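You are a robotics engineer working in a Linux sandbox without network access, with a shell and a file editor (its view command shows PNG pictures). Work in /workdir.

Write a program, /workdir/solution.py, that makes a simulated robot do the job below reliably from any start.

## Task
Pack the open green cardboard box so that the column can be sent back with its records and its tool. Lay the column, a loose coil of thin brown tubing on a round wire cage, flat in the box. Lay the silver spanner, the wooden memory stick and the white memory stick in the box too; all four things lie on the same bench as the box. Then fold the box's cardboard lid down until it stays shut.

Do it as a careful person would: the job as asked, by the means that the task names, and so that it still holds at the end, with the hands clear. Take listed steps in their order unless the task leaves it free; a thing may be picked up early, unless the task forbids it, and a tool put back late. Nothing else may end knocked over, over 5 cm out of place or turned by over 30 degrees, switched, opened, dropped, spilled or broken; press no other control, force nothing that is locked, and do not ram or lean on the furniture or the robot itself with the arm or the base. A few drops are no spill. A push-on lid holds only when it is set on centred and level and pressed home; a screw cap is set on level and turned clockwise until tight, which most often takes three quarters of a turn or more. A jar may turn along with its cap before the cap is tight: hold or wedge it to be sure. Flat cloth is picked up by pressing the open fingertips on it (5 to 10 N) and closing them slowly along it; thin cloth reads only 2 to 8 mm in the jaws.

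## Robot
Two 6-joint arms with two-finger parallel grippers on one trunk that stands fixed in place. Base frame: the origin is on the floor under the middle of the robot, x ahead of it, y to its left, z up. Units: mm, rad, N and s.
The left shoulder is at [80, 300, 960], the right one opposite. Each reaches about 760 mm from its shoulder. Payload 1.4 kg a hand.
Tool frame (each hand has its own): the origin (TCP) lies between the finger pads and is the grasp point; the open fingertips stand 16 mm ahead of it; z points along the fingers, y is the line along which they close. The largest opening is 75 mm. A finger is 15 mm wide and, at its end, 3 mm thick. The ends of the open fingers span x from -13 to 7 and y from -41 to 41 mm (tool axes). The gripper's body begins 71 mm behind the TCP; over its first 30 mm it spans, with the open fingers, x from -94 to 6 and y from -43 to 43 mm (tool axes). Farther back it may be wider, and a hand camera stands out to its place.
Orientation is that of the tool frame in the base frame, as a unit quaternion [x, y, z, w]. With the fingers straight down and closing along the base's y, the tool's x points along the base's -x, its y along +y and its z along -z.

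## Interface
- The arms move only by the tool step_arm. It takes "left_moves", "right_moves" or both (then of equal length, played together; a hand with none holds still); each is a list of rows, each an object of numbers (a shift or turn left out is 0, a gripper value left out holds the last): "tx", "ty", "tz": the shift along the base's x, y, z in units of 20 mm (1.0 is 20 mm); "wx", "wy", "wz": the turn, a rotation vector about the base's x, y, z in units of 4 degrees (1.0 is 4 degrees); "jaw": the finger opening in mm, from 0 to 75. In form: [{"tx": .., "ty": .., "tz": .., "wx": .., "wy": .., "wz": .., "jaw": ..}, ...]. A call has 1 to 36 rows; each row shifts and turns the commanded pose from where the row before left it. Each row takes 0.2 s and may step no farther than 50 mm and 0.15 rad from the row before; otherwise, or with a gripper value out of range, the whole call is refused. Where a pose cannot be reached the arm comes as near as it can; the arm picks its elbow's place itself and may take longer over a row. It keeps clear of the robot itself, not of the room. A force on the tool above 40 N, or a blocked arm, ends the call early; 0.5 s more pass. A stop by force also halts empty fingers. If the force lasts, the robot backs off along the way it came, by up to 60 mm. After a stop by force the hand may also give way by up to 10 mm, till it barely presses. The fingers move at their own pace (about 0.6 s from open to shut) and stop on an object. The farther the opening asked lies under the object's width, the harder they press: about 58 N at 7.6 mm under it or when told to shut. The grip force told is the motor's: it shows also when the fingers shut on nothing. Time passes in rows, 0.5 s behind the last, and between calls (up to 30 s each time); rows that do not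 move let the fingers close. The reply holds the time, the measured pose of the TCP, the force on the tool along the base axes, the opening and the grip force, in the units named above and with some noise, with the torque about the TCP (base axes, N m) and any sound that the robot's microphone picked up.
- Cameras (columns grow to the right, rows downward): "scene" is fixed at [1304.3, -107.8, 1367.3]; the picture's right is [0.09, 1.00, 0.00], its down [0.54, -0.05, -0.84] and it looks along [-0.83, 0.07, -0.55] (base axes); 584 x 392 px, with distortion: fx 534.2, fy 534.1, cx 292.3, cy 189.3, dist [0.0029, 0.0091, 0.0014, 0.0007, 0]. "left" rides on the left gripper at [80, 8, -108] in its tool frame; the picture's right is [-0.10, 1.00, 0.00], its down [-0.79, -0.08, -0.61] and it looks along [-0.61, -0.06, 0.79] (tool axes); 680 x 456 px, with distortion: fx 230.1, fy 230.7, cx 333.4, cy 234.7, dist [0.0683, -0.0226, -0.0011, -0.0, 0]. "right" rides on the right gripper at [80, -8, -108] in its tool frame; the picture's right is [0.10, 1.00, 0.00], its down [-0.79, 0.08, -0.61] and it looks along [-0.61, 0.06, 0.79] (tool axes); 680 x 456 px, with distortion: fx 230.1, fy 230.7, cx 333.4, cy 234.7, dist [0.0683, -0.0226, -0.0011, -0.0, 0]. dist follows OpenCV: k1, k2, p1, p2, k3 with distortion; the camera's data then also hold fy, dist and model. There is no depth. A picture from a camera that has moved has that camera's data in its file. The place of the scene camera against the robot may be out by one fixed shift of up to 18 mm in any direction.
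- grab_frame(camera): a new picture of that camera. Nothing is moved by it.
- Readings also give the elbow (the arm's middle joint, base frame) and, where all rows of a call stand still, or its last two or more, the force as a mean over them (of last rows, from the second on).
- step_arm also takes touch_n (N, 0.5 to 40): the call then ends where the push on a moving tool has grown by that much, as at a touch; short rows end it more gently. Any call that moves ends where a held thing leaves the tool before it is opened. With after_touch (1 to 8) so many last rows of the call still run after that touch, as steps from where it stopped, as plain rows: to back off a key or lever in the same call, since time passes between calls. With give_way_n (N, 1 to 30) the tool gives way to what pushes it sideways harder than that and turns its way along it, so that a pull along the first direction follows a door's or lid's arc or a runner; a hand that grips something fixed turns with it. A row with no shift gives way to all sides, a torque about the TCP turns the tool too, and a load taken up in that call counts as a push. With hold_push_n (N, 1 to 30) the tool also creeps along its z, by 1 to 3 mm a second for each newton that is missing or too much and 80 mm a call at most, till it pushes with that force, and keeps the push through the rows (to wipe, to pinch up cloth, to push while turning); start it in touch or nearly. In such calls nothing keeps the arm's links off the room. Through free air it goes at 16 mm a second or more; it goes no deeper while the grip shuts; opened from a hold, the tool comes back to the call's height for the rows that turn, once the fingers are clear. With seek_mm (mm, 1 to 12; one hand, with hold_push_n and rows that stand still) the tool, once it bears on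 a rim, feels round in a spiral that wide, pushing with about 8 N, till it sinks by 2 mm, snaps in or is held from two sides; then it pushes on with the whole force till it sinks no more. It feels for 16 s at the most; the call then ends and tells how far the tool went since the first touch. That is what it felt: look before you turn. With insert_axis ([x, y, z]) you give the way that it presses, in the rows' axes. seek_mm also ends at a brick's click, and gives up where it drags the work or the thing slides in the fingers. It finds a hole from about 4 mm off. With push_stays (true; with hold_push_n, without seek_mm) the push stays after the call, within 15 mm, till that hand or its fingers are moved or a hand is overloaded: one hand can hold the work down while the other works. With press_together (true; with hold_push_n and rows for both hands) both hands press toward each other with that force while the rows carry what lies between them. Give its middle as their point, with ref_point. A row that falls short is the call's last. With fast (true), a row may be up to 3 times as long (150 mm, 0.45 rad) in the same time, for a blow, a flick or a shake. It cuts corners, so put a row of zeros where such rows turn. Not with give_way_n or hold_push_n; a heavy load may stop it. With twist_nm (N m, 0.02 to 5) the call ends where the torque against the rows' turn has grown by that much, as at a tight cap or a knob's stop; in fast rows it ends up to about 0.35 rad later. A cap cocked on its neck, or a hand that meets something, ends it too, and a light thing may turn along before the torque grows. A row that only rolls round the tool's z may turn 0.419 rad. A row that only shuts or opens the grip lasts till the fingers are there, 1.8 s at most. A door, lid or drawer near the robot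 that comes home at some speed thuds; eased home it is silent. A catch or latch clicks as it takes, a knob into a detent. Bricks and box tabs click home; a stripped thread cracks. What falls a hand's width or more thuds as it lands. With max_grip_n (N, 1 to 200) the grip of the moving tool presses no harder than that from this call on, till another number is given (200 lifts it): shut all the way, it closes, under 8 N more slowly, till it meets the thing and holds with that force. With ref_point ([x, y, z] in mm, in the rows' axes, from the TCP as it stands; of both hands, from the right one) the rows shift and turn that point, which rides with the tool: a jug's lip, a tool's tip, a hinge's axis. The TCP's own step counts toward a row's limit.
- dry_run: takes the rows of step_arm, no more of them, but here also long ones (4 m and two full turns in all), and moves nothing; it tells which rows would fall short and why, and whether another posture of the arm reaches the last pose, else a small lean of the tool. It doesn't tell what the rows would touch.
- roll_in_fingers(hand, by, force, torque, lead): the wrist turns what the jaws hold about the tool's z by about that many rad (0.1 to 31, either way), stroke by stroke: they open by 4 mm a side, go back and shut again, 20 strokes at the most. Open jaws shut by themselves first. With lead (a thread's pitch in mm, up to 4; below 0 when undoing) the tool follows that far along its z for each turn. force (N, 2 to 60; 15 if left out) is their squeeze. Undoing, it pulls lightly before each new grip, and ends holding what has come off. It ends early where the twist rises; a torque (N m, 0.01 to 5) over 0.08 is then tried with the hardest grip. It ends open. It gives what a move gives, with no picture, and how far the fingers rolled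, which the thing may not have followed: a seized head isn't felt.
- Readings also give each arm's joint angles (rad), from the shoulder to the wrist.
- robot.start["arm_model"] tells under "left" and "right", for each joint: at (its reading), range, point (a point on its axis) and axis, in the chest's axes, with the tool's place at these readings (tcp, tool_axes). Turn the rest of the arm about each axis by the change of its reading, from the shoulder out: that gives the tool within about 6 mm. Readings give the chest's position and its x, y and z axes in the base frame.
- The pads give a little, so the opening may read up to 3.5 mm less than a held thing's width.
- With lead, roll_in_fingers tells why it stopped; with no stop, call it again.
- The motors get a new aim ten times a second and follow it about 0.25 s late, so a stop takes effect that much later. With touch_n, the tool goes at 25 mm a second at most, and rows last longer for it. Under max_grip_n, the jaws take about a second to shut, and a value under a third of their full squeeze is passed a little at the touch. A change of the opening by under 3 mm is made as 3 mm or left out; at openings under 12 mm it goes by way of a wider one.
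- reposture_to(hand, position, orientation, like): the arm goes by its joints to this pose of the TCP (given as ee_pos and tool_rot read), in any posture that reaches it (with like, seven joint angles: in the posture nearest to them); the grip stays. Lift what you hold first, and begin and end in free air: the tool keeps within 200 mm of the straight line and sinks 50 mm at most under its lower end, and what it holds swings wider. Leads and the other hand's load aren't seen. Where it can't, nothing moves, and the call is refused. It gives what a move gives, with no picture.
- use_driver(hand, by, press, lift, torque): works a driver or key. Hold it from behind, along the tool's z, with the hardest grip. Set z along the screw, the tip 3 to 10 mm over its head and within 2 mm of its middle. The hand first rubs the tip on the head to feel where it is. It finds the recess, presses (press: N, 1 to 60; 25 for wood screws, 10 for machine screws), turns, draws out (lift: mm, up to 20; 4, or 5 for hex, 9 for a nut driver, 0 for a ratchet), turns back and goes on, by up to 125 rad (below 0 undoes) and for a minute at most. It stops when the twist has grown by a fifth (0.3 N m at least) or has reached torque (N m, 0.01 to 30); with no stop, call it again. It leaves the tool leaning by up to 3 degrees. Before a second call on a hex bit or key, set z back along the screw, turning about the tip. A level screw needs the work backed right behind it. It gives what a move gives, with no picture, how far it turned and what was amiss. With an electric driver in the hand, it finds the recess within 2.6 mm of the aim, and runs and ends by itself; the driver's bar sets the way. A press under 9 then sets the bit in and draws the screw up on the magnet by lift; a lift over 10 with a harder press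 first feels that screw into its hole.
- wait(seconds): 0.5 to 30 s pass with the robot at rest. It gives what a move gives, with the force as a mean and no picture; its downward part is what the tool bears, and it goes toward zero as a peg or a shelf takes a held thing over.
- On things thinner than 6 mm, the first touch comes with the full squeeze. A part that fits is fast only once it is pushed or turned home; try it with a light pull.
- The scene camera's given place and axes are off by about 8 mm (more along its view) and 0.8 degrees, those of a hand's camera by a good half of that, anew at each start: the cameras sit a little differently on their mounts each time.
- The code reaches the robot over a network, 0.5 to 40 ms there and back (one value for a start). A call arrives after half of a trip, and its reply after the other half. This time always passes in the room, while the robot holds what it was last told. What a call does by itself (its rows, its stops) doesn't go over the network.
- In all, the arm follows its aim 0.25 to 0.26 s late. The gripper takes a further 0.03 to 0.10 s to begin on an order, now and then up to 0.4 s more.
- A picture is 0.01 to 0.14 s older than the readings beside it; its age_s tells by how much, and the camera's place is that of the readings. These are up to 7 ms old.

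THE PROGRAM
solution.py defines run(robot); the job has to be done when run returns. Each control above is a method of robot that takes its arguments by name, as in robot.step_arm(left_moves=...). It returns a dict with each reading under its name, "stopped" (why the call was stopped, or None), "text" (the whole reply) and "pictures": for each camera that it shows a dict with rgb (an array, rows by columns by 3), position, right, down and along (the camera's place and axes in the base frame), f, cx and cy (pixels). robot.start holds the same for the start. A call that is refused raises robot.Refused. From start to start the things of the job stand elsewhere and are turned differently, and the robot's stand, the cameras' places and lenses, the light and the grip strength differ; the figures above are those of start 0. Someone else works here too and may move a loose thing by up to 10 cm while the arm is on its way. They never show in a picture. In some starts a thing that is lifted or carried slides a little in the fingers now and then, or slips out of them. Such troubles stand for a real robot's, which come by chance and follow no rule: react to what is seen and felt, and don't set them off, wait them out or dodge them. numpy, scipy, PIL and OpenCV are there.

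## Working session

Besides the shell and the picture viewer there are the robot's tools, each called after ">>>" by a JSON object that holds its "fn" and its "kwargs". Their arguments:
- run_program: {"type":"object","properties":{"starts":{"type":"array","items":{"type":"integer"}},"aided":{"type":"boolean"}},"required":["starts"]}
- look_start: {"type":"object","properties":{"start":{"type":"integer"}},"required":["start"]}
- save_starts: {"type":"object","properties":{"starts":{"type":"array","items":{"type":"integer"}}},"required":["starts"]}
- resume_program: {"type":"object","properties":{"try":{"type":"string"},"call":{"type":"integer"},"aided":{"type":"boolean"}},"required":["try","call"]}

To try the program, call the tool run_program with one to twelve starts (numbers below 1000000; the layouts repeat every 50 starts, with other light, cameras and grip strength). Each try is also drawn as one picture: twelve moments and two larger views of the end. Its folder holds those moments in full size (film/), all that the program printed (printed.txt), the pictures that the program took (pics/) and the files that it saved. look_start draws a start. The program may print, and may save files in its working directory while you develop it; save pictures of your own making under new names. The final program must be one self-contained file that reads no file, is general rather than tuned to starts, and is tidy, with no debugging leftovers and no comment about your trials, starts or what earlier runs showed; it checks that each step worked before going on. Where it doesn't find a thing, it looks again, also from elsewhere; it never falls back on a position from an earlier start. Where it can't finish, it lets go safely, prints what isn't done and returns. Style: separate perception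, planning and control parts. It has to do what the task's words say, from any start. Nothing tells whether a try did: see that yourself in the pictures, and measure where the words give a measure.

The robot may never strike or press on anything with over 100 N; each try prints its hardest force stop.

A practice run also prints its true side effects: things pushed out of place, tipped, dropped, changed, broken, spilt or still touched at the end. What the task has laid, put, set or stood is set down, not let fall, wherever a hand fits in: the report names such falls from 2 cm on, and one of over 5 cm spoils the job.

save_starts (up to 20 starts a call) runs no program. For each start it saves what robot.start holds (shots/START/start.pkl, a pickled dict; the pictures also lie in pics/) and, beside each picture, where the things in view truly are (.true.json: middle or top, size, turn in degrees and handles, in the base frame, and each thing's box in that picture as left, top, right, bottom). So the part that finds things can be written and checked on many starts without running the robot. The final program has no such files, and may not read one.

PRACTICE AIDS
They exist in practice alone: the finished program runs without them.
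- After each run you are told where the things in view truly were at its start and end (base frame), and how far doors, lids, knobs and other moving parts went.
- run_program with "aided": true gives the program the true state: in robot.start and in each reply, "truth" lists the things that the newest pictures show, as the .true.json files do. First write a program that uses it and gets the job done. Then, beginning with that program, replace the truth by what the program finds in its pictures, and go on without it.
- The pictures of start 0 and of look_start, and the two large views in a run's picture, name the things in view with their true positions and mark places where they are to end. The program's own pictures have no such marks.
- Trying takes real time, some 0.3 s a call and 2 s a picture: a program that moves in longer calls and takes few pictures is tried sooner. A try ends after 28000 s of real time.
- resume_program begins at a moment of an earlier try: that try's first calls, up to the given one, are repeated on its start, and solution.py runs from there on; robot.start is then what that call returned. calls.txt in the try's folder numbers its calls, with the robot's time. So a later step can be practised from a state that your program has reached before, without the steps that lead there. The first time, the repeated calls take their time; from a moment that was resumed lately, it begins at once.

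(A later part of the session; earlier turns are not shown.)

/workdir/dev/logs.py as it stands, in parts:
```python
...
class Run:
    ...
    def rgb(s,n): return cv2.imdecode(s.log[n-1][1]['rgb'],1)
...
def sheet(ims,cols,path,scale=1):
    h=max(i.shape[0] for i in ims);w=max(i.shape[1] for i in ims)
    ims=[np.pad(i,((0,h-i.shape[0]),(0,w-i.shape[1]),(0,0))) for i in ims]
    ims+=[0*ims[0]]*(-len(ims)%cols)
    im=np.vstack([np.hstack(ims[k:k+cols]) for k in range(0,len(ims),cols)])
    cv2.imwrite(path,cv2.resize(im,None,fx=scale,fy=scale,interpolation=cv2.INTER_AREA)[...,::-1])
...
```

```bash
cd /workdir; grep -E "slide_box|swing|shut_lid|plan_s|SETB|fit scene|grip|SHORT" runs/012_start13/trace.txt | cut -c1-190; grep -h is_there runs/012*/trace.txt
```

```text
[   37 c25 p17]    plan_stage left (0.5, 1) 42
[   37 c25 p17] swing_lid 1.710422666954443
[   37 c25 p17]    plan_swing 3 [0.7, -0.99, 15.35, -0.43, 0.33, 0.43, 31.53, -1.0, 12.45, -0.53, 0.14, -0.07, 18.78]
[   37 c25 p17]    plan_swing 2 [0.66, 0.35, 16.39, -2.79, 0.0, 0.02, 15.36, 0.36, 21.5, -2.6, -0.0, -0.01, 14.94]
[   90 c40 p20] slide_box [585.4  40.7 101.6  98. ]
[   90 c40 p20]    plan_slide 7 [134.6 123.2 964. ]
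[   90 c40 p20]    plan_slide 8 [-135.8  114.1  896.9]
[  103 c46 p22]    grip left p [514.6 191.6 963. ] miss [ 1.  -0.4 -1. ] F [-1.1, 0.9, 0.4] jaw 1.6
[  125 c65 p27]    grip left p [583.4 407.5 769.8] miss [2.1 1.5 0.8] F [1.1, 0.2, 1.5] jaw 19.2
[  150 c91 p35]    plan_stage right None 18
[  150 c91 p35] slide_box [492.   41.2  66.4  97.2]
[  150 c91 p35]    plan_slide 3 [148.5 -46.2 838. ]
[  150 c91 p35]    plan_slide 8 [ -54.2  132.4 1047.1]
[  169 c96 p37]    grip left p [598.  197.9 839.1] miss [0.9 1.  1.2] F [-2.1, 0.3, 0.5] jaw 2.8
[  208 c126 p44]    grip right p [ 574.  -336.2  766.9] miss [ 0.9 -0.6  6.1] F [-0.1, -1.1, 3.6] jaw 11.2
[  229 c150 p52]    plan_stage right None 3
[  229 c150 p52] slide_box [494.9  41.2  66.7  97.2]
[  248 c161 p56]    grip right p [ 424.7 -185.2  765.6] miss [3.  1.  4.7] F [-0.5, 0.0, 4.5] jaw 20.1
[  270 c186 p64]    plan_stage right None 1
[  270 c186 p64] slide_box [494.7  41.   66.6  97.4]
[  291 c201 p68]    grip right p [ 479.7 -338.6  765.1] miss [ 3.5 -0.8  4.8] F [0.0, -0.7, 2.4] jaw 18.3
[  315 c224 p76] slide_box [614.5  42.5  81.8  97.5]
[  315 c224 p76]    plan_slide 16 [134.  122.5 963.6]
[  315 c224 p76]    plan_slide 2 [-135.9  113.7  896.5]
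[  330 c234 p78]    grip right p [336.4 -39.4 894.8] miss [-0.4 -0.2 -1.7] F [2.0, 0.7, 0.0] jaw 1.6
[  341 c246 p80] shut_lid
[  341 c247 p81] swing_lid 0.13962634015954636
[  341 c247 p81]    plan_swing 4 [-0.41, -0.51, 21.03, -0.37, -0.54, -0.27, 37.07, -0.52, 17.2, 0.54, -0.37, 0.3, 28.3]
[  341 c247 p81]    plan_swing 2 [0.99, 0.39, 23.66, -3.05, 0.07, 0.01, 17.18, 0.39, 14.6, -3.6, 0.0, 0.0, 14.74]
[  372 c272 p85] SETBACK the lid stands ajar
[  372 c272 p85] shut_lid
[  372 c273 p86] swing_lid 0.13962634015954636
[  372 c273 p86]    plan_swing 5 [-0.63, -0.4, 25.56, -0.35, -0.54, -0.26, 50.6, -0.39, 17.43, 0.69, -0.39, -0.02, 29.83]
[  372 c273 p86]    plan_swing 2 [1.0, 0.51, 19.24, -3.05, 0.09, 0.02, 18.28, 0.51, 11.97, -3.42, 0.0, 0.0, 14.85]
[  403 c296 p90] SETBACK the lid stands ajar
[  403 c296 p90] shut_lid
[  403 c297 p91] swing_lid 0.13962634015954636
[  403 c297 p91]    plan_swing 5 [-0.48, -0.44, 25.53, -0.31, -0.55, -0.4, 51.9, -0.46, 14.49, 0.62, -0.36, -0.02, 28.36]
[  403 c297 p91]    plan_swing 2 [0.49, 0.4, 27.64, -2.99, 0.17, 0.2, 23.0, 0.39, 18.15, -3.6, 0.01, -0.0, 15.22]
[  436 c322 p95] SETBACK the lid stands ajar
[  436 c322 p95] shut_lid
[  436 c323 p96] swing_lid 0.13962634015954636
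[  436 c323 p96]    plan_swing 10 [-0.32, -0.44, 18.43, -0.06, -0.68, -0.77, 54.27, -0.47, 12.41, 0.65, -0.15, 0.61, 33.37]
[  436 c323 p96]    plan_swing 2 [0.83, 0.45, 19.36, -3.03, 0.11, 0.2, 19.89, 0.46, 14.29, -3.45, 0.0, 0.0, 15.06]
[  468 c347 p100] SETBACK the lid stands ajar
[  468 c347 p100] shut_lid
[  468 c348 p101] swing_lid 0.13962634015954636
[  468 c348 p101]    plan_swing 4 [-0.95, -0.53, 24.16, -0.3, -0.6, -0.26, 42.6, -0.51, 16.82, 0.53, -0.31, 0.37, 28.11]
[  468 c348 p101]    plan_swing 2 [0.31, 0.46, 22.11, -3.02, 0.1, 0.1, 18.89, 0.44, 10.51, -3.42, -0.0, 0.02, 15.18]
[  501 c374 p105] SETBACK the lid stands ajar
[  501 c374 p105] shut_lid
[  501 c375 p106] swing_lid 0.13962634015954636
[  501 c375 p106]    plan_swing 4 [-0.24, -0.52, 23.14, -0.2, -0.63, -0.15, 41.57, -0.51, 13.47, 0.55, -0.28, 0.11, 23.27]
[  501 c375 p106]    plan_swing 2 [0.06, 0.44, 13.04, -2.97, 0.21, 0.06, 19.66, 0.46, 13.02, -3.59, -0.0, -0.0, 14.84]
[  533 c399 p110] SETBACK the lid stands ajar
[   52 c28 p19]    is_there True [0.67, 0.82, 0.76]
[  114 c73 p31]    is_there True [0.77, 0.72, 0.79]
[  140 c94 p38]    is_there False [0.02, -0.0, 0.02]
[  152 c103 p44]    is_there True [0.74, 0.71, 0.77]
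[  191 c138 p56]    is_there True [0.82, 0.72, 0.93]
[  231 c176 p68]    is_there True [0.56, 0.58, 0.58]
[  119 c60 p27]    is_there True [0.62, 0.12, 0.69]
[  200 c119 p44]    is_there True [0.78, 0.83, 0.77]
[  242 c156 p56]    is_there True [0.96, 0.01, 0.96]
[  282 c192 p68]    is_there True [0.52, 0.32, 0.52]
[   54 c29 p19]    is_there True [0.75, 0.52, 0.78]
[   82 c49 p26]    is_there True [0.74, 0.81, 0.76]
[  130 c91 p38]    is_there True [0.82, 0.64, 0.83]
[  180 c131 p50]    is_there True [0.88, 0.59, 0.94]
[  232 c172 p62]    is_there True [0.74, 0.63, 0.76]
[  106 c53 p22]    is_there True [0.76, 0.72, 0.84]
[  164 c96 p34]    is_there True [0.71, 0.81, 0.71]
[  186 c114 p41]    is_there True [0.7, 0.8, 0.71]
[  236 c157 p55]    is_there True [0.88, 0.75, 0.97]
[  270 c189 p67]    is_there True [0.57, 0.43, 0.57]
```

```bash
cd /workdir; grep -E "p(82|83|84|85|86|87)\]" runs/012_start13/trace.txt | grep fit | cut -c1-150;  grep -E "^\[ *(4[0-9]|5[0-9]|60) " runs/012_start3/trace.txt | cut -c1-170; cd dev; python - <<'E'
from logs import *
a=Run('012_start13');b=Run('012_start3')
ims=[a.rgb(84),a.rgb(85),b.rgb(17),b.rgb(18),b.rgb(19),b.rgb(20)]
sheet(ims,3,'/workdir/view/s.png',.8)
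E
```

```text
[  346 c251 p83]    fit right BAD n36 0.44 s8 err [1.5 0.1 0.5 0. ] off [-0.2  0.3  0.2  1.4  0.9 -1.4] doubt 1.9
[   51 c24 p15]    travel left p [500.7 344.8 859.5] miss [ 1.9  1.6 -0.6] F [-5.2, -1.0, 0.3] jaw 75.0 clear 80 16s
[   51 c26 p17]    fit left BAD n0 0.00 s0 err [-0.5 -0.   0.4  0.3] off [-0.9 -0.3  0.2 -0.2 -4.3  2.5] doubt 2.0
[   51 c26 p17]    spot column ['l'] 0.78 [440.6 374.4] err [ 2.7 -2.1] yaw 0
[   51 c26 p17]    plan_transfer 0+3 grasp [74.1 17.7 -0.1] -0.75 lay [-49.7  -6.9] [-59.1  -0.3  -1.9]
[   54 c27 p17]    travel left p [510.9 350.1 808.1] miss [ 0.1 -0.9 -0.8] F [-3.5, -0.6, 1.4] jaw 52.0 clear 26 2s
[   54 c29 p19]    fit left BAD n0 0.00 s0 err [-0.4 -0.1  0.4  0.2] off [-0.9 -0.3  0.2 -0.2 -4.3  2.5] doubt 2.2
[   54 c29 p19]    is_there True [0.75, 0.52, 0.78]
[   60 c36 p19]    settle left p [511.1 353.  798. ] miss [-0.6 -1.1 29.1] F [0.3, -2.1, 21.7] jaw 52.0
```

View /workdir/view/s.png

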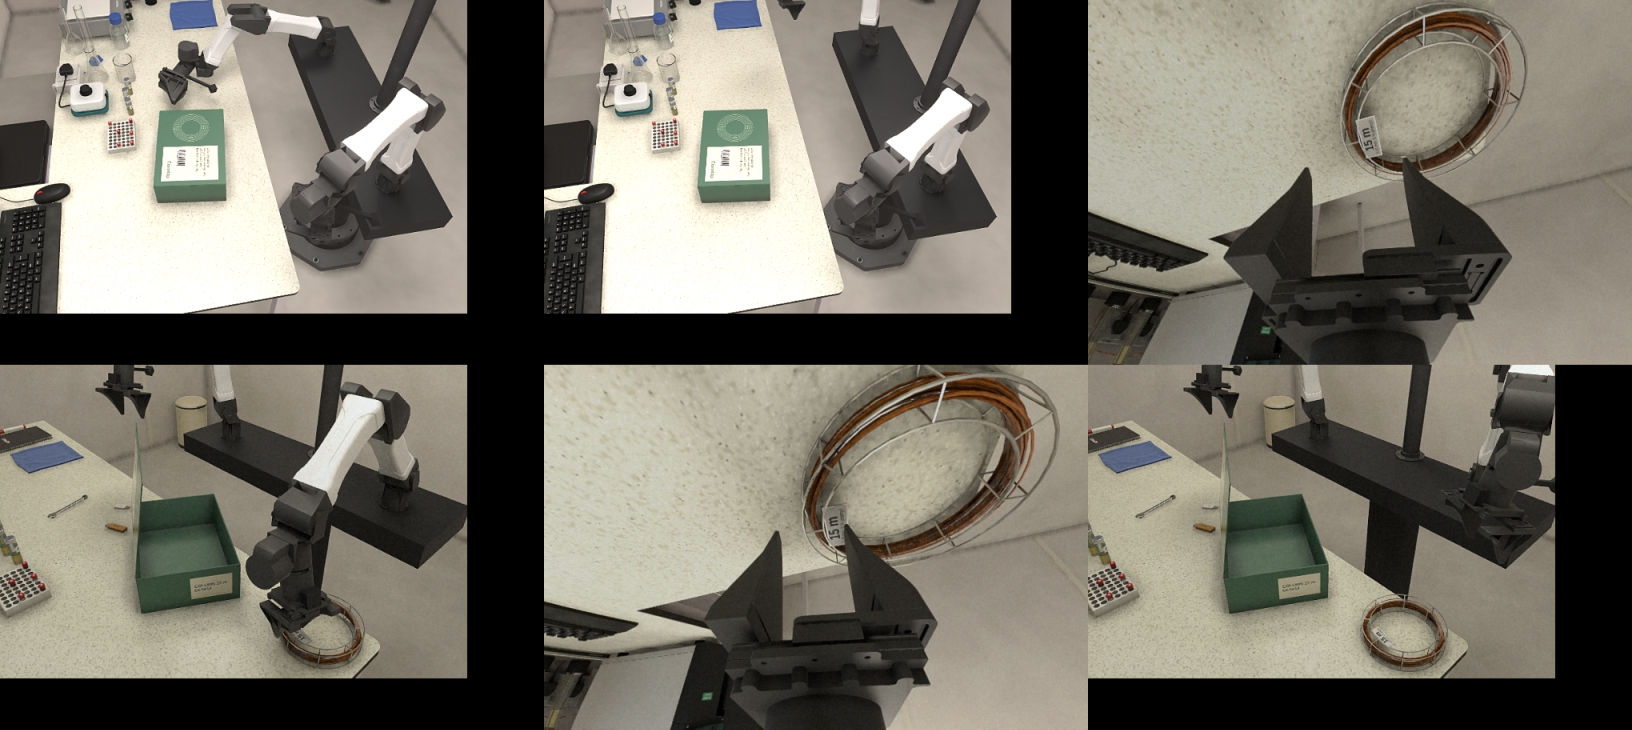

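```bash
cd /workdir; wc -l src/*.py; cat dev/build.sh; cat src/a_head.py src/b_geom.py
```

```text
   15 src/a_head.py
  212 src/b_geom.py
  248 src/c_view.py
  124 src/d1_track.py
  169 src/d2_things.py
   69 src/d4_eyes.py
  113 src/e_clear.py
  104 src/f_path.py
  158 src/g_grasp.py
   93 src/h_lid.py
  123 src/i_stage.py
   30 src/j_look.py
  140 src/k_control.py
  344 src/m_job.py
 1942 total
#!/bin/bash
cd /workdir; cat src/[a-z]*.py > dev/lib.py
if [ -n "$1" ]; then cat dev/lib.py $1 > solution.py; else cp dev/lib.py solution.py; fi
"""Pack the column, the spanner and both memory sticks into the green box and shut its lid.

Parts: geometry (arms, box), perception, planning, control, and the job itself.
Lengths are in mm and angles in rad; poses are (position, rotation matrix) in the base frame.
"""
from contextlib import suppress
from copy import copy
from dataclasses import astuple, dataclass, field, replace

import cv2
import numpy as np
from scipy import ndimage
from scipy.optimize import least_squares
from scipy.spatial.transform import Rotation

# ======================================================================================
# Geometry
# ======================================================================================

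DEG = np.pi / 180
UP = np.array([0.0, 0.0, 1.0])
HANDS = ("left", "right")

BENCH_Z = 750.0
BOX_HALF = np.array([150.0, 107.5])     # along the hinge, across it
BOX_HEIGHT, CARD, LID_LENGTH = 98.0, 3.0, 215.0
LID_AJAR = 80 * DEG                     # about how the lid of the open box stands
FLOOR_Z, RIM_Z = BENCH_Z + CARD, BENCH_Z + BOX_HEIGHT
CAGE_INNER, CAGE_OUTER, CAGE_HEIGHT = 64.0, 84.0, 34.0
FINGER_TIP = 16.0                       # how far the fingertips stand ahead of the TCP


def unit(v):
    return v / np.maximum(np.linalg.norm(v, axis=-1, keepdims=True), 1e-9)


def wrap(a):
    return (a + np.pi) % (2 * np.pi) - np.pi


def turn(axis, angle):
    """Rotation matrices about the x (0), y (1) or z (2) axis, for any array of angles."""
    c, s = np.cos(angle), np.sin(angle)
    i, j = (axis + 1) % 3, (axis + 2) % 3
    m = np.zeros(np.shape(angle) + (3, 3))
    m[..., axis, axis] = 1
    m[..., i, i], m[..., j, j], m[..., i, j], m[..., j, i] = c, c, -s, s
    return m


def exp_rot(vector):
    return Rotation.from_rotvec(vector).as_matrix()


def log_rot(matrix):
    return Rotation.from_matrix(matrix).as_rotvec()


def transposed(m):
    return np.swapaxes(m, -1, -2)


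def rotate(m, v):
    return (m @ np.asarray(v, float)[..., None])[..., 0]


def chained(outer, inner):
    """The pose that inner, given in the frame outer, has in the frame that outer is given in."""
    return outer[0] + rotate(outer[1], inner[0]), outer[1] @ inner[1]


def inverted(pose):
    return -rotate(transposed(pose[1]), pose[0]), transposed(pose[1])


def shifted(pose, change):
    """A pose moved by change[:3] and turned by change[3:], both in its own axes."""
    return chained(pose, (change[:3], exp_rot(change[3:])))


def read_pose(reading, hand):
    return np.array(reading[hand + "_ee_pos"], float), Rotation.from_quat(reading[hand + "_tool_rot"]).as_matrix()


def tool_rotation(heading, pitch, roll=0.0):
    """Fingers down, then leant by pitch toward the heading and rolled about the heading."""
    return turn(2, heading) @ turn(0, roll) @ turn(1, np.pi - pitch)


def refine(cost, samples, low, high, rng, rounds=14, shrink=0.8):
    """The best sample and its cost, by ever finer random draws round the best ones."""
    low, high = np.array(low, float), np.array(high, float)
    costs = cost(samples)
    for step in range(rounds):
        best = np.argsort(costs)[:48 - 42 * step // rounds]
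        samples, costs = samples[best], costs[best]
        spread = (high - low) * 0.12 * shrink ** step * (rng.random((400, len(low))) < 0.5)
        fresh = np.clip(samples[rng.integers(len(best), size=400)] + rng.normal(size=spread.shape) * spread, low, high)
        samples, costs = np.vstack([samples, fresh]), np.r_[costs, cost(fresh)]
    return samples[np.argmin(costs)], costs.min()


class Kinematics:
    """One arm. Its angles: azimuth, shoulder, elbow, wrist pitch, wrist lean, tool roll."""

    def __init__(self, model, chest):
        joints = [0, 1, 3, 4, 5, 6]
        point = np.array(model["point"])[joints] + chest
        axis = np.array(model["axis"])[joints]
        tcp, rot = np.array(model["tcp"]) + chest, np.array(model["tool_axes"]).T
        wrist = point[4] + axis[4] * (axis[4] @ (point[5] - point[4]))
        self.base = np.array([*point[0, :2], point[1, 2]])
        self.offset = np.linalg.norm(point[1] - self.base)
        self.upper = np.linalg.norm(point[2] - point[1])
        self.fore = np.linalg.norm(point[3] - point[2])
        self.drop = np.linalg.norm(wrist - point[3])
        self.hand = rot.T @ (tcp - wrist)
        now = self.inverse(tcp, rot)[0]
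        sign = np.sign(np.sum(axis * self.axes(now), axis=1))
        travel = np.array(model["range"])[joints] - np.array(model["at"])[joints, None]
        self.low, self.high = np.sort(now[:, None] + sign[:, None] * travel, axis=1).T
        self.low[2] = 0.2               # the elbow is never stretched straight

    def chain(self, q):
        """Places of shoulder, elbow, pitch joint, wrist and TCP, and the links' rotations."""
        plane = turn(2, q[..., 0])
        upper, fore, pitch = (plane @ turn(1, q[..., 1:k].sum(-1)) for k in (2, 3, 4))
        lean = pitch @ turn(0, q[..., 4])
        tool = lean @ turn(2, q[..., 5])
        shoulder = self.base + self.offset * plane[..., 0]
        elbow = shoulder + self.upper * upper[..., 2]
        knuckle = elbow + self.fore * fore[..., 2]
        wrist = knuckle + self.drop * pitch[..., 2]
        return (shoulder, elbow, knuckle, wrist, wrist + tool @ self.hand), (upper, fore, pitch, lean, tool)

    def forward(self, q):
        places, rotations = self.chain(q)
        return places[-1], rotations[-1]

    def axes(self, q):
        upper, _, pitch, _, tool = self.chain(q)[1]
        return np.array([UP, upper[:, 1], upper[:, 1], upper[:, 1], pitch[:, 0], tool[:, 2]])

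    def inverse(self, p, rot):
        """Elbow-up angles for poses, and by how much each pose is too far away."""
        wrist = p - rot @ self.hand - self.base
        azimuth = np.arctan2(wrist[..., 1], wrist[..., 0])
        local = turn(2, -azimuth) @ rot
        pitch = np.arctan2(local[..., 0, 2], local[..., 2, 2]) % (2 * np.pi)
        lean = -np.arcsin(np.clip(local[..., 1, 2], -1, 1))
        roll = np.arctan2(local[..., 1, 0], local[..., 1, 1])
        out = np.hypot(wrist[..., 0], wrist[..., 1]) - self.offset - self.drop * np.sin(pitch)
        up = wrist[..., 2] - self.drop * np.cos(pitch)
        span = np.hypot(out, up)
        elbow = np.arccos(np.clip((span ** 2 - self.upper ** 2 - self.fore ** 2) / (2 * self.upper * self.fore), -1, 1))
        shoulder = np.arctan2(out, up) - np.arctan2(self.fore * np.sin(elbow), self.upper + self.fore * np.cos(elbow))
        q = np.stack([azimuth, shoulder, elbow, pitch - shoulder - elbow, lean, roll], -1)
        return q, np.maximum(span - self.upper - self.fore, 0)

    def solve(self, p, rot):
        """Angles for poses, and their room: the least angle to a joint's limit (below 0: out of reach)."""
        q, beyond = self.inverse(p, rot)
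        return q, self.room(q) - beyond / 100

    def room(self, q):
        return np.minimum(q - self.low, self.high - q).min(-1)


@dataclass
class Box:
    """The box's frame has x along the hinge and the hinge on the +y side; lid is 0 when shut."""
    x: float
    y: float
    yaw: float
    lid: float

    @property
    def frame(self):
        return np.array([self.x, self.y, 0.0]), turn(2, self.yaw)

    def lid_frame(self, angle=None):
        """Origin on the hinge, x against the hinge, y out to the lid's free edge, z out of its top."""
        origin, rot = self.frame
        angle = self.lid if angle is None else angle
        return origin + rot @ [0, BOX_HALF[1], RIM_Z + 1], rot @ turn(2, np.pi) @ turn(0, angle)

    def local(self, points):
        origin, rot = self.frame
        return (points - origin) @ rot

    def world(self, points):
        origin, rot = self.frame
        return points @ rot.T + origin

    def holds(self, point):
        return bool(np.all(np.abs(self.local(point)[:2]) < BOX_HALF))


@dataclass(frozen=True)
class Kind:
    name: str
    size: tuple                         # length, width, height
    grip_width: float                   # its width where the fingers take it
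    opening: float                      # the opening with which they come to it
    grip_at: float = 0.0                # the middle of the stretch that can be gripped, along the thing
    grip_range: float = 0.0


COLUMN = Kind("column", (168.0, 168.0, CAGE_HEIGHT), 20.0, 52.0)
SPANNER = Kind("spanner", (141.0, 23.0, 7.0), 10.0, 36.0, 0.0, 30.0)
WOODEN_STICK = Kind("wooden memory stick", (64.0, 21.0, 10.0), 21.0, 44.0, -4.0, 10.0)
WHITE_STICK = Kind("white memory stick", (45.0, 19.0, 8.0), 19.0, 42.0, -4.0, 4.0)
KINDS = (COLUMN, SPANNER, WOODEN_STICK, WHITE_STICK)


@dataclass
class Thing:
    """A thing lying flat; x runs along it, for a stick toward its plug."""
    kind: Kind
    centre: np.ndarray
    yaw: float = 0.0

    @property
    def frame(self):
        return self.centre, turn(2, self.yaw)
```

```bash
cd /workdir; cat src/m_job.py
```

```text
# ======================================================================================
# The job
# ======================================================================================

ATTEMPTS = 6
GRIP_FORCE = 30.0
SIDES, OTHER = {"left": 1, "right": -1}, {"left": "right", "right": "left"}
SEEK_ORDER = (COLUMN, WOODEN_STICK, SPANNER, WHITE_STICK)       # the plainest first: what is known is not mistaken
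LOOKOUTS = ((420, 130), (620, 330), (400, 400), (680, 130), (560, 500))     # x, and y toward the hand's side
WHOLE_HAND = np.array([(-10, 0, -15, 45), (-44, 0, -80, 65), (-44, 0, -150, 45), (70, 0, -114, 35)], float)


class Unfinished(Exception):
    """The job cannot be finished."""


@dataclass
class Load:
    """What a hand holds, its pose in the tool frame, and where it is to be laid."""
    kind: Kind
    hold: tuple
    lay: np.ndarray
    slot: tuple

    @property
    def balls(self):
        balls = thing_balls(self.kind)
        return np.column_stack([balls[:, :3] @ self.hold[1].T + self.hold[0], balls[:, 3]])


class Job:
    def __init__(self, robot):
        self.rng = np.random.default_rng(0)
        self.link, self.eyes = Link(robot), Eyes(robot.start)
        self.arms = {hand: Arm(hand, self.link, self.eyes.calibration) for hand in HANDS}
        self.things, self.loads = {}, {}        # things that lie somewhere, by kind; things that are held, by hand
        self.mistaken = []                      # things that a close look did not find
        self.way_home = np.zeros(3)             # x, y and yaw by which the box has to be slid back
        self.to_do = [f"the {kind.name} is not in the box" for kind in KINDS] + ["the lid is not shut"]

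    def run(self):
        self.persist(self.survey)
        for kind in KINDS:
            self.persist(self.pack, kind)
            self.to_do.pop(0)
        self.persist(self.put_box_back)
        self.persist(self.shut_lid)
        self.to_do.pop(0)

    def persist(self, step, *arguments):
        for _ in range(ATTEMPTS):
            try:
                return step(*arguments)
            except Setback as setback:
                reason = str(setback)
                print("Setback:", reason)
                self.recover()
        raise Unfinished(reason)

    # ---- what is where

    @property
    def box(self):
        return self.eyes.box

    @property
    def kinematics(self):
        return {hand: arm.kinematics for hand, arm in self.arms.items()}

    def world(self, without=None):
        return World(self.box, [thing for kind, thing in self.things.items() if kind is not without])

    def body(self, hand, jaw):
        other, load = self.arms[OTHER[hand]], self.loads.get(hand)
        world = replace(self.world(), other_arm=arm_balls(other.kinematics, other.angles, WHOLE_HAND))
        return Body(self.arms[hand].kinematics, world, jaw, load and load.balls)

    def view(self, camera, picture=None):
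        loads = {hand: load.balls for hand, load in self.loads.items()}
        return self.eyes.view(camera, picture or self.link.picture(camera), self.link.reading, loads)

    def look_at_scene(self, guesses=()):
        """A view from the fixed camera, by which the box is followed; guesses are poses that it may have come to."""
        view, before = self.view("scene"), self.box
        if not self.eyes.track_box(view, guesses):
            raise Setback("the box is not to be seen")
        self.things = {thing.kind: thing for thing in moved_world(World(before, self.things.values()), self.box).things}
        return view

    def look_from(self, hand):
        view = self.view(hand)
        self.eyes.follow_box(view)
        return view

    def spot(self, kind, views, area):
        """Looks for a thing in views; whether it was found."""
        known = [thing for thing in self.things.values() if thing.kind is not kind]
        known += [thing for thing in self.mistaken if thing.kind is kind]
        thing = find_thing(kind, views, self.box, area, known, self.rng)[0]
        if thing is not None:
            self.things[kind] = thing
        return thing is not None

    def survey(self):
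        """Finds the box, learns from it how the arms and cameras truly stand, and finds the things."""
        views = [self.look_at_scene()] + [self.look_from(hand) for hand in HANDS]
        for hand, arm in self.arms.items():
            earlier = [arm.angles]
            while len(earlier) < 3 or (len(earlier) < 6 and self.eyes.calibration.doubt(hand, arm.read_angles) > 2.5):
                points = self.box.world(corners(*[(-half, half) for half in BOX_HALF], [RIM_Z + 8]))
                views.append(self.peer(hand, points, 330, 30 * DEG, earlier=earlier))
                earlier.append(arm.angles)
            self.park(hand)
        views[0] = self.look_at_scene()
        for view in views:
            view.pose = self.eyes.calibration.camera_pose(view)
        for kind in SEEK_ORDER:
            self.spot(kind, views, BENCH_AREA)

    def peer(self, hand, points, distance, steepness=55 * DEG, near=None, earlier=()):
        """Brings a hand's camera to where it sees the points, and gives its view."""
        arm, calibration = self.arms[hand], self.eyes.calibration
        self.park(OTHER[hand])
        mount, near = calibration.mount(hand, calibration.mean), arm.angles if near is None else near
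        self.travel(hand, plan_look(self.body(hand, 75), mount, points, distance, steepness, near, earlier, self.rng), 75)
        self.look_at_scene()
        return self.look_from(hand)

    def inspect(self, hand, kind, reach, near=None):
        """Looks closely for a thing within reach of where it should be, if need be from two sides; whether it was found."""
        thing, earlier = self.things[kind], []
        points = thing_balls(kind)[:, :3] @ thing.frame[1].T + thing.centre + 5 * UP
        for _ in range(2):
            view = self.peer(hand, points, 170 + kind.size[0] / 3, near=near, earlier=earlier)
            if self.spot(kind, [view], around(thing.centre, reach + kind.size[0] / 2)):
                return True
            earlier.append(self.arms[hand].angles)
        return False

    def seek(self, kind):
        """Makes sure of a thing's place: near where it was, else anywhere on the bench, else from other places."""
        views = [self.look_at_scene()] + [self.look_from(hand) for hand in HANDS]
        for other in SEEK_ORDER:
            if other in self.things and not self.box.holds(self.things[other].centre):
                self.spot(other, views, around(self.things[other].centre, 120 + other.size[0] / 2))
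        if kind in self.things or self.spot(kind, views, BENCH_AREA):
            return
        for hand in sorted(HANDS, reverse=kind is not COLUMN):
            for x, y in ((self.box.x, self.box.y * SIDES[hand]), *LOOKOUTS):
                view = self.peer(hand, corners((x - 50, x + 50), np.array([y - 50, y + 50]) * SIDES[hand], [FLOOR_Z + 5]), 260)
                if self.spot(kind, [view], BENCH_AREA):
                    return
            self.park(hand)
        self.mistaken.clear()
        raise Setback(f"the {kind.name} is not to be found")

    # ---- moving about

    def travel(self, hand, goal, jaw=None, halt=False):
        """Brings an arm to joint angles, or with halt to the last roomy place before them. The opening changes on the way."""
        arm = self.arms[hand]
        body = self.body(hand, max(arm.jaw, jaw or 0))
        path = plan_path(body, arm.goal, goal, self.rng)
        if path is None:
            raise Setback(f"there is no free way for the {hand} arm")
        path = resample(path, 5)[1:]
        gaps = body.clearance(path)
        if halt:
            roomy = (gaps >= min(gaps.max(), 28)) & (arm.kinematics.forward(path)[0][:, 2] > RIM_Z - 10)
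            path, gaps = (values[:np.flatnonzero(roomy).max(initial=0) + 1] for values in (path, gaps))
        jaws = None if jaw is None else np.where(np.arange(len(path)) < np.argmax(np.minimum(gaps, 50)), arm.jaw, jaw)
        arm.follow(path, np.clip(0.55 * ndimage.minimum_filter1d(gaps, 5), SLOW, FAST), jaws)

    def reach(self, hand, pose, jaw=None, halt=False):
        """Brings a hand to a pose, with the other one out of its way."""
        self.park(OTHER[hand])
        goal, room = self.arms[hand].kinematics.solve(*pose)
        if room < -0.02:
            raise Setback(f"a place is out of the {hand} arm's reach")
        self.travel(hand, goal, jaw, halt)

    def approach(self, hand, pose, jaw=None):
        """Brings a hand near to a pose at the box and looks from there; makes sure that the box has not been moved."""
        before = self.box
        self.reach(hand, pose, jaw, halt=True)
        self.look_at_scene()
        self.look_from(hand)
        if np.any(np.abs(np.subtract(astuple(before), astuple(self.box))) > [12, 12, 4 * DEG, 5 * DEG]):
            raise Setback("the box has been moved")

    def park(self, hand):
        arm, side = self.arms[hand], SIDES[hand]
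        goal = arm.kinematics.inverse(np.array([340.0, 450 * side, 970]), tool_rotation(-0.35 * side, 0.25))[0]
        if sweep(goal - arm.goal) > 60:
            self.travel(hand, goal, None if hand in self.loads else 75)

    def recover(self):
        """After a setback: forgets what has left the fingers, and gets the empty hands out of the way."""
        for hand, arm in self.arms.items():
            if hand in self.loads and not self.gripping(hand):
                del self.loads[hand]
            if hand not in self.loads:
                with suppress(Setback):
                    if arm.jaw < 25:
                        arm.open(34)
                    self.park(hand)

    # ---- the things

    def pack(self, kind):
        if not self.loads:
            self.seek(kind)
            if self.box.holds(self.things[kind].centre):
                if not self.inspect("left" if kind is COLUMN else "right", kind, 40):
                    self.mistaken.append(self.things.pop(kind))
                    raise Setback(f"the {kind.name} is not in the box after all")
                return
            slots = column_slots(self.kinematics, self.world(), self.rng) if kind is COLUMN else {None: 0}
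            stage = plan_stage(self.kinematics, self.world(), self.things[kind], slots, self.rng)
            if stage.box.lid > self.box.lid + 5 * DEG:
                self.swing_lid(stage.box.lid)
            self.slide_box(stage.box)
            self.pick(stage.hand, kind, stage.slot)
        self.lay(*self.loads)

    def gripping(self, hand):
        width = self.loads[hand].kind.grip_width
        return 0.45 * width < self.arms[hand].jaw < width + 7

    def plan_pick(self, hand, kind, slot, seed=None):
        plan = plan_transfer(self.arms[hand].kinematics, self.world(kind), self.things[kind], self.rng, slot, seed)
        return plan, *grasp_pose(self.things[kind], plan.grasp)

    def pick(self, hand, kind, slot):
        arm = self.arms[hand]
        plan, pose, hold = self.plan_pick(hand, kind, slot)
        for again in (False, True):
            before = self.things[kind].centre
            if not self.inspect(hand, kind, 110, arm.kinematics.inverse(*hover(pose, 2))[0]):
                self.mistaken.append(self.things.pop(kind))
                raise Setback(f"the {kind.name} is not where it was seen")
            plan, pose, hold = self.plan_pick(hand, kind, slot, plan)
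            self.reach(hand, hover(pose), kind.opening)
            unmoved = again and np.linalg.norm(self.things[kind].centre - before) < 10
            if unmoved or is_there(self.things[kind], [self.look_at_scene(), self.look_from(hand)], self.box, self.rng):
                break
        else:
            raise Setback(f"the {kind.name} keeps being moved")
        if kind is COLUMN:
            arm.glide(pose)
            arm.settle()
        else:
            arm.touch_down(pose, 6)
        arm.grip(GRIP_FORCE)
        self.loads[hand] = Load(kind, hold, plan.lay, slot)
        if self.gripping(hand):
            del self.things[kind]
        else:
            del self.loads[hand]
            arm.open(kind.opening)
        arm.glide(hover(pose), 8)
        if hand not in self.loads or not self.gripping(hand):
            raise Setback(f"the {kind.name} is not in the fingers")

    def lay(self, hand):
        arm, load = self.arms[hand], self.loads[hand]
        kind = load.kind
        self.look_at_scene()
        load.lay = plan_lay(arm.kinematics, self.world(), kind, load.hold, load.lay, load.slot, self.rng)
        self.approach(hand, hover(lay_pose(self.box, kind, load.hold, load.lay)[0]))
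        pose, (centre, _), settle = lay_pose(self.box, kind, load.hold, load.lay)
        self.reach(hand, hover(pose))
        if not self.gripping(hand):
            raise Setback(f"the {kind.name} has slipped out")
        arm.touch_down(pose, 3)
        arm.open(kind.grip_width + 14)
        del self.loads[hand]
        self.things[kind] = Thing(kind, centre - settle * UP, load.lay[2])
        arm.glide(hover(pose))
        self.inspect(hand, kind, 40)

    # ---- the box and its lid

    def slide_box(self, goal):
        before = self.box
        if np.hypot(goal.x - before.x, goal.y - before.y) < 15 and abs(goal.yaw - before.yaw) < 5 * DEG:
            return
        plans = {hand: plan_slide(arm.kinematics, self.world(), goal, self.rng) for hand, arm in self.arms.items()}
        hand = min(plans, key=lambda each: plans[each][1])
        arm, grip = self.arms[hand], plans[hand][0]
        self.approach(hand, chained(self.box.frame, grip), SLIDE_OPENING)
        self.reach(hand, chained(self.box.frame, grip), SLIDE_OPENING)
        arm.settle()
        try:
            arm.grip(GRIP_FORCE)
            frames = [between(self.box, goal, share).frame for share in np.linspace(0, 1, 30)[1:]]
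            arm.follow(arm.kinematics.inverse(*chained(tuple(map(np.array, zip(*frames))), grip))[0], SLOW)
            arm.settle()
        finally:
            arm.open(SLIDE_OPENING)
            self.look_at_scene([replace(goal, lid=before.lid), between(before, goal, 0.5), before])
            self.way_home += np.subtract(astuple(before), astuple(self.box))[:3]

    def put_box_back(self):
        for _ in range(3):
            self.look_at_scene()
            if np.hypot(*self.way_home[:2]) < 30 and abs(self.way_home[2]) < 15 * DEG:
                return
            self.slide_box(Box(*(np.array(astuple(self.box)) + [*self.way_home, 0])))
        raise Setback("the box does not go back to its place")

    def swing_lid(self, angle):
        before = self.box
        plans = {hand: plan_swing(arm.kinematics, self.world(), angle, self.rng) for hand, arm in self.arms.items()}
        hand = min(plans, key=lambda each: plans[each][1])
        arm, choice = self.arms[hand], plans[hand][0]
        _, pose, jaw = swing_steps(self.box, angle, choice, 2)[0]
        self.approach(hand, backed_off(pose), jaw)
        _, poses, jaws = zip(*swing_steps(self.box, angle, choice, 40))
        self.reach(hand, backed_off(poses[0]), jaw)
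        arm.glide(poses[0])
        arm.follow(arm.kinematics.inverse(*map(np.array, zip(*poses)))[0], 9, jaws)
        arm.settle()
        arm.glide(backed_off(poses[-1]))
        self.look_at_scene([replace(self.box, lid=lid) for lid in (angle if angle > LID_AJAR else 0, before.lid)])

    def shut_lid(self):
        self.look_at_scene()
        if self.box.lid > 10 * DEG:
            self.swing_lid(LID_LET_GO)
        for hand in HANDS:
            self.park(hand)
        self.look_at_scene()
        if self.box.lid > 2 * DEG:
            raise Setback("the lid stands ajar")


def run(robot):
    job = Job(robot)
    try:
        job.run()
        print("The box is packed and shut.")
    except Unfinished as reason:
        print(f"Not finished, as {reason}:", "; ".join(job.to_do))
```

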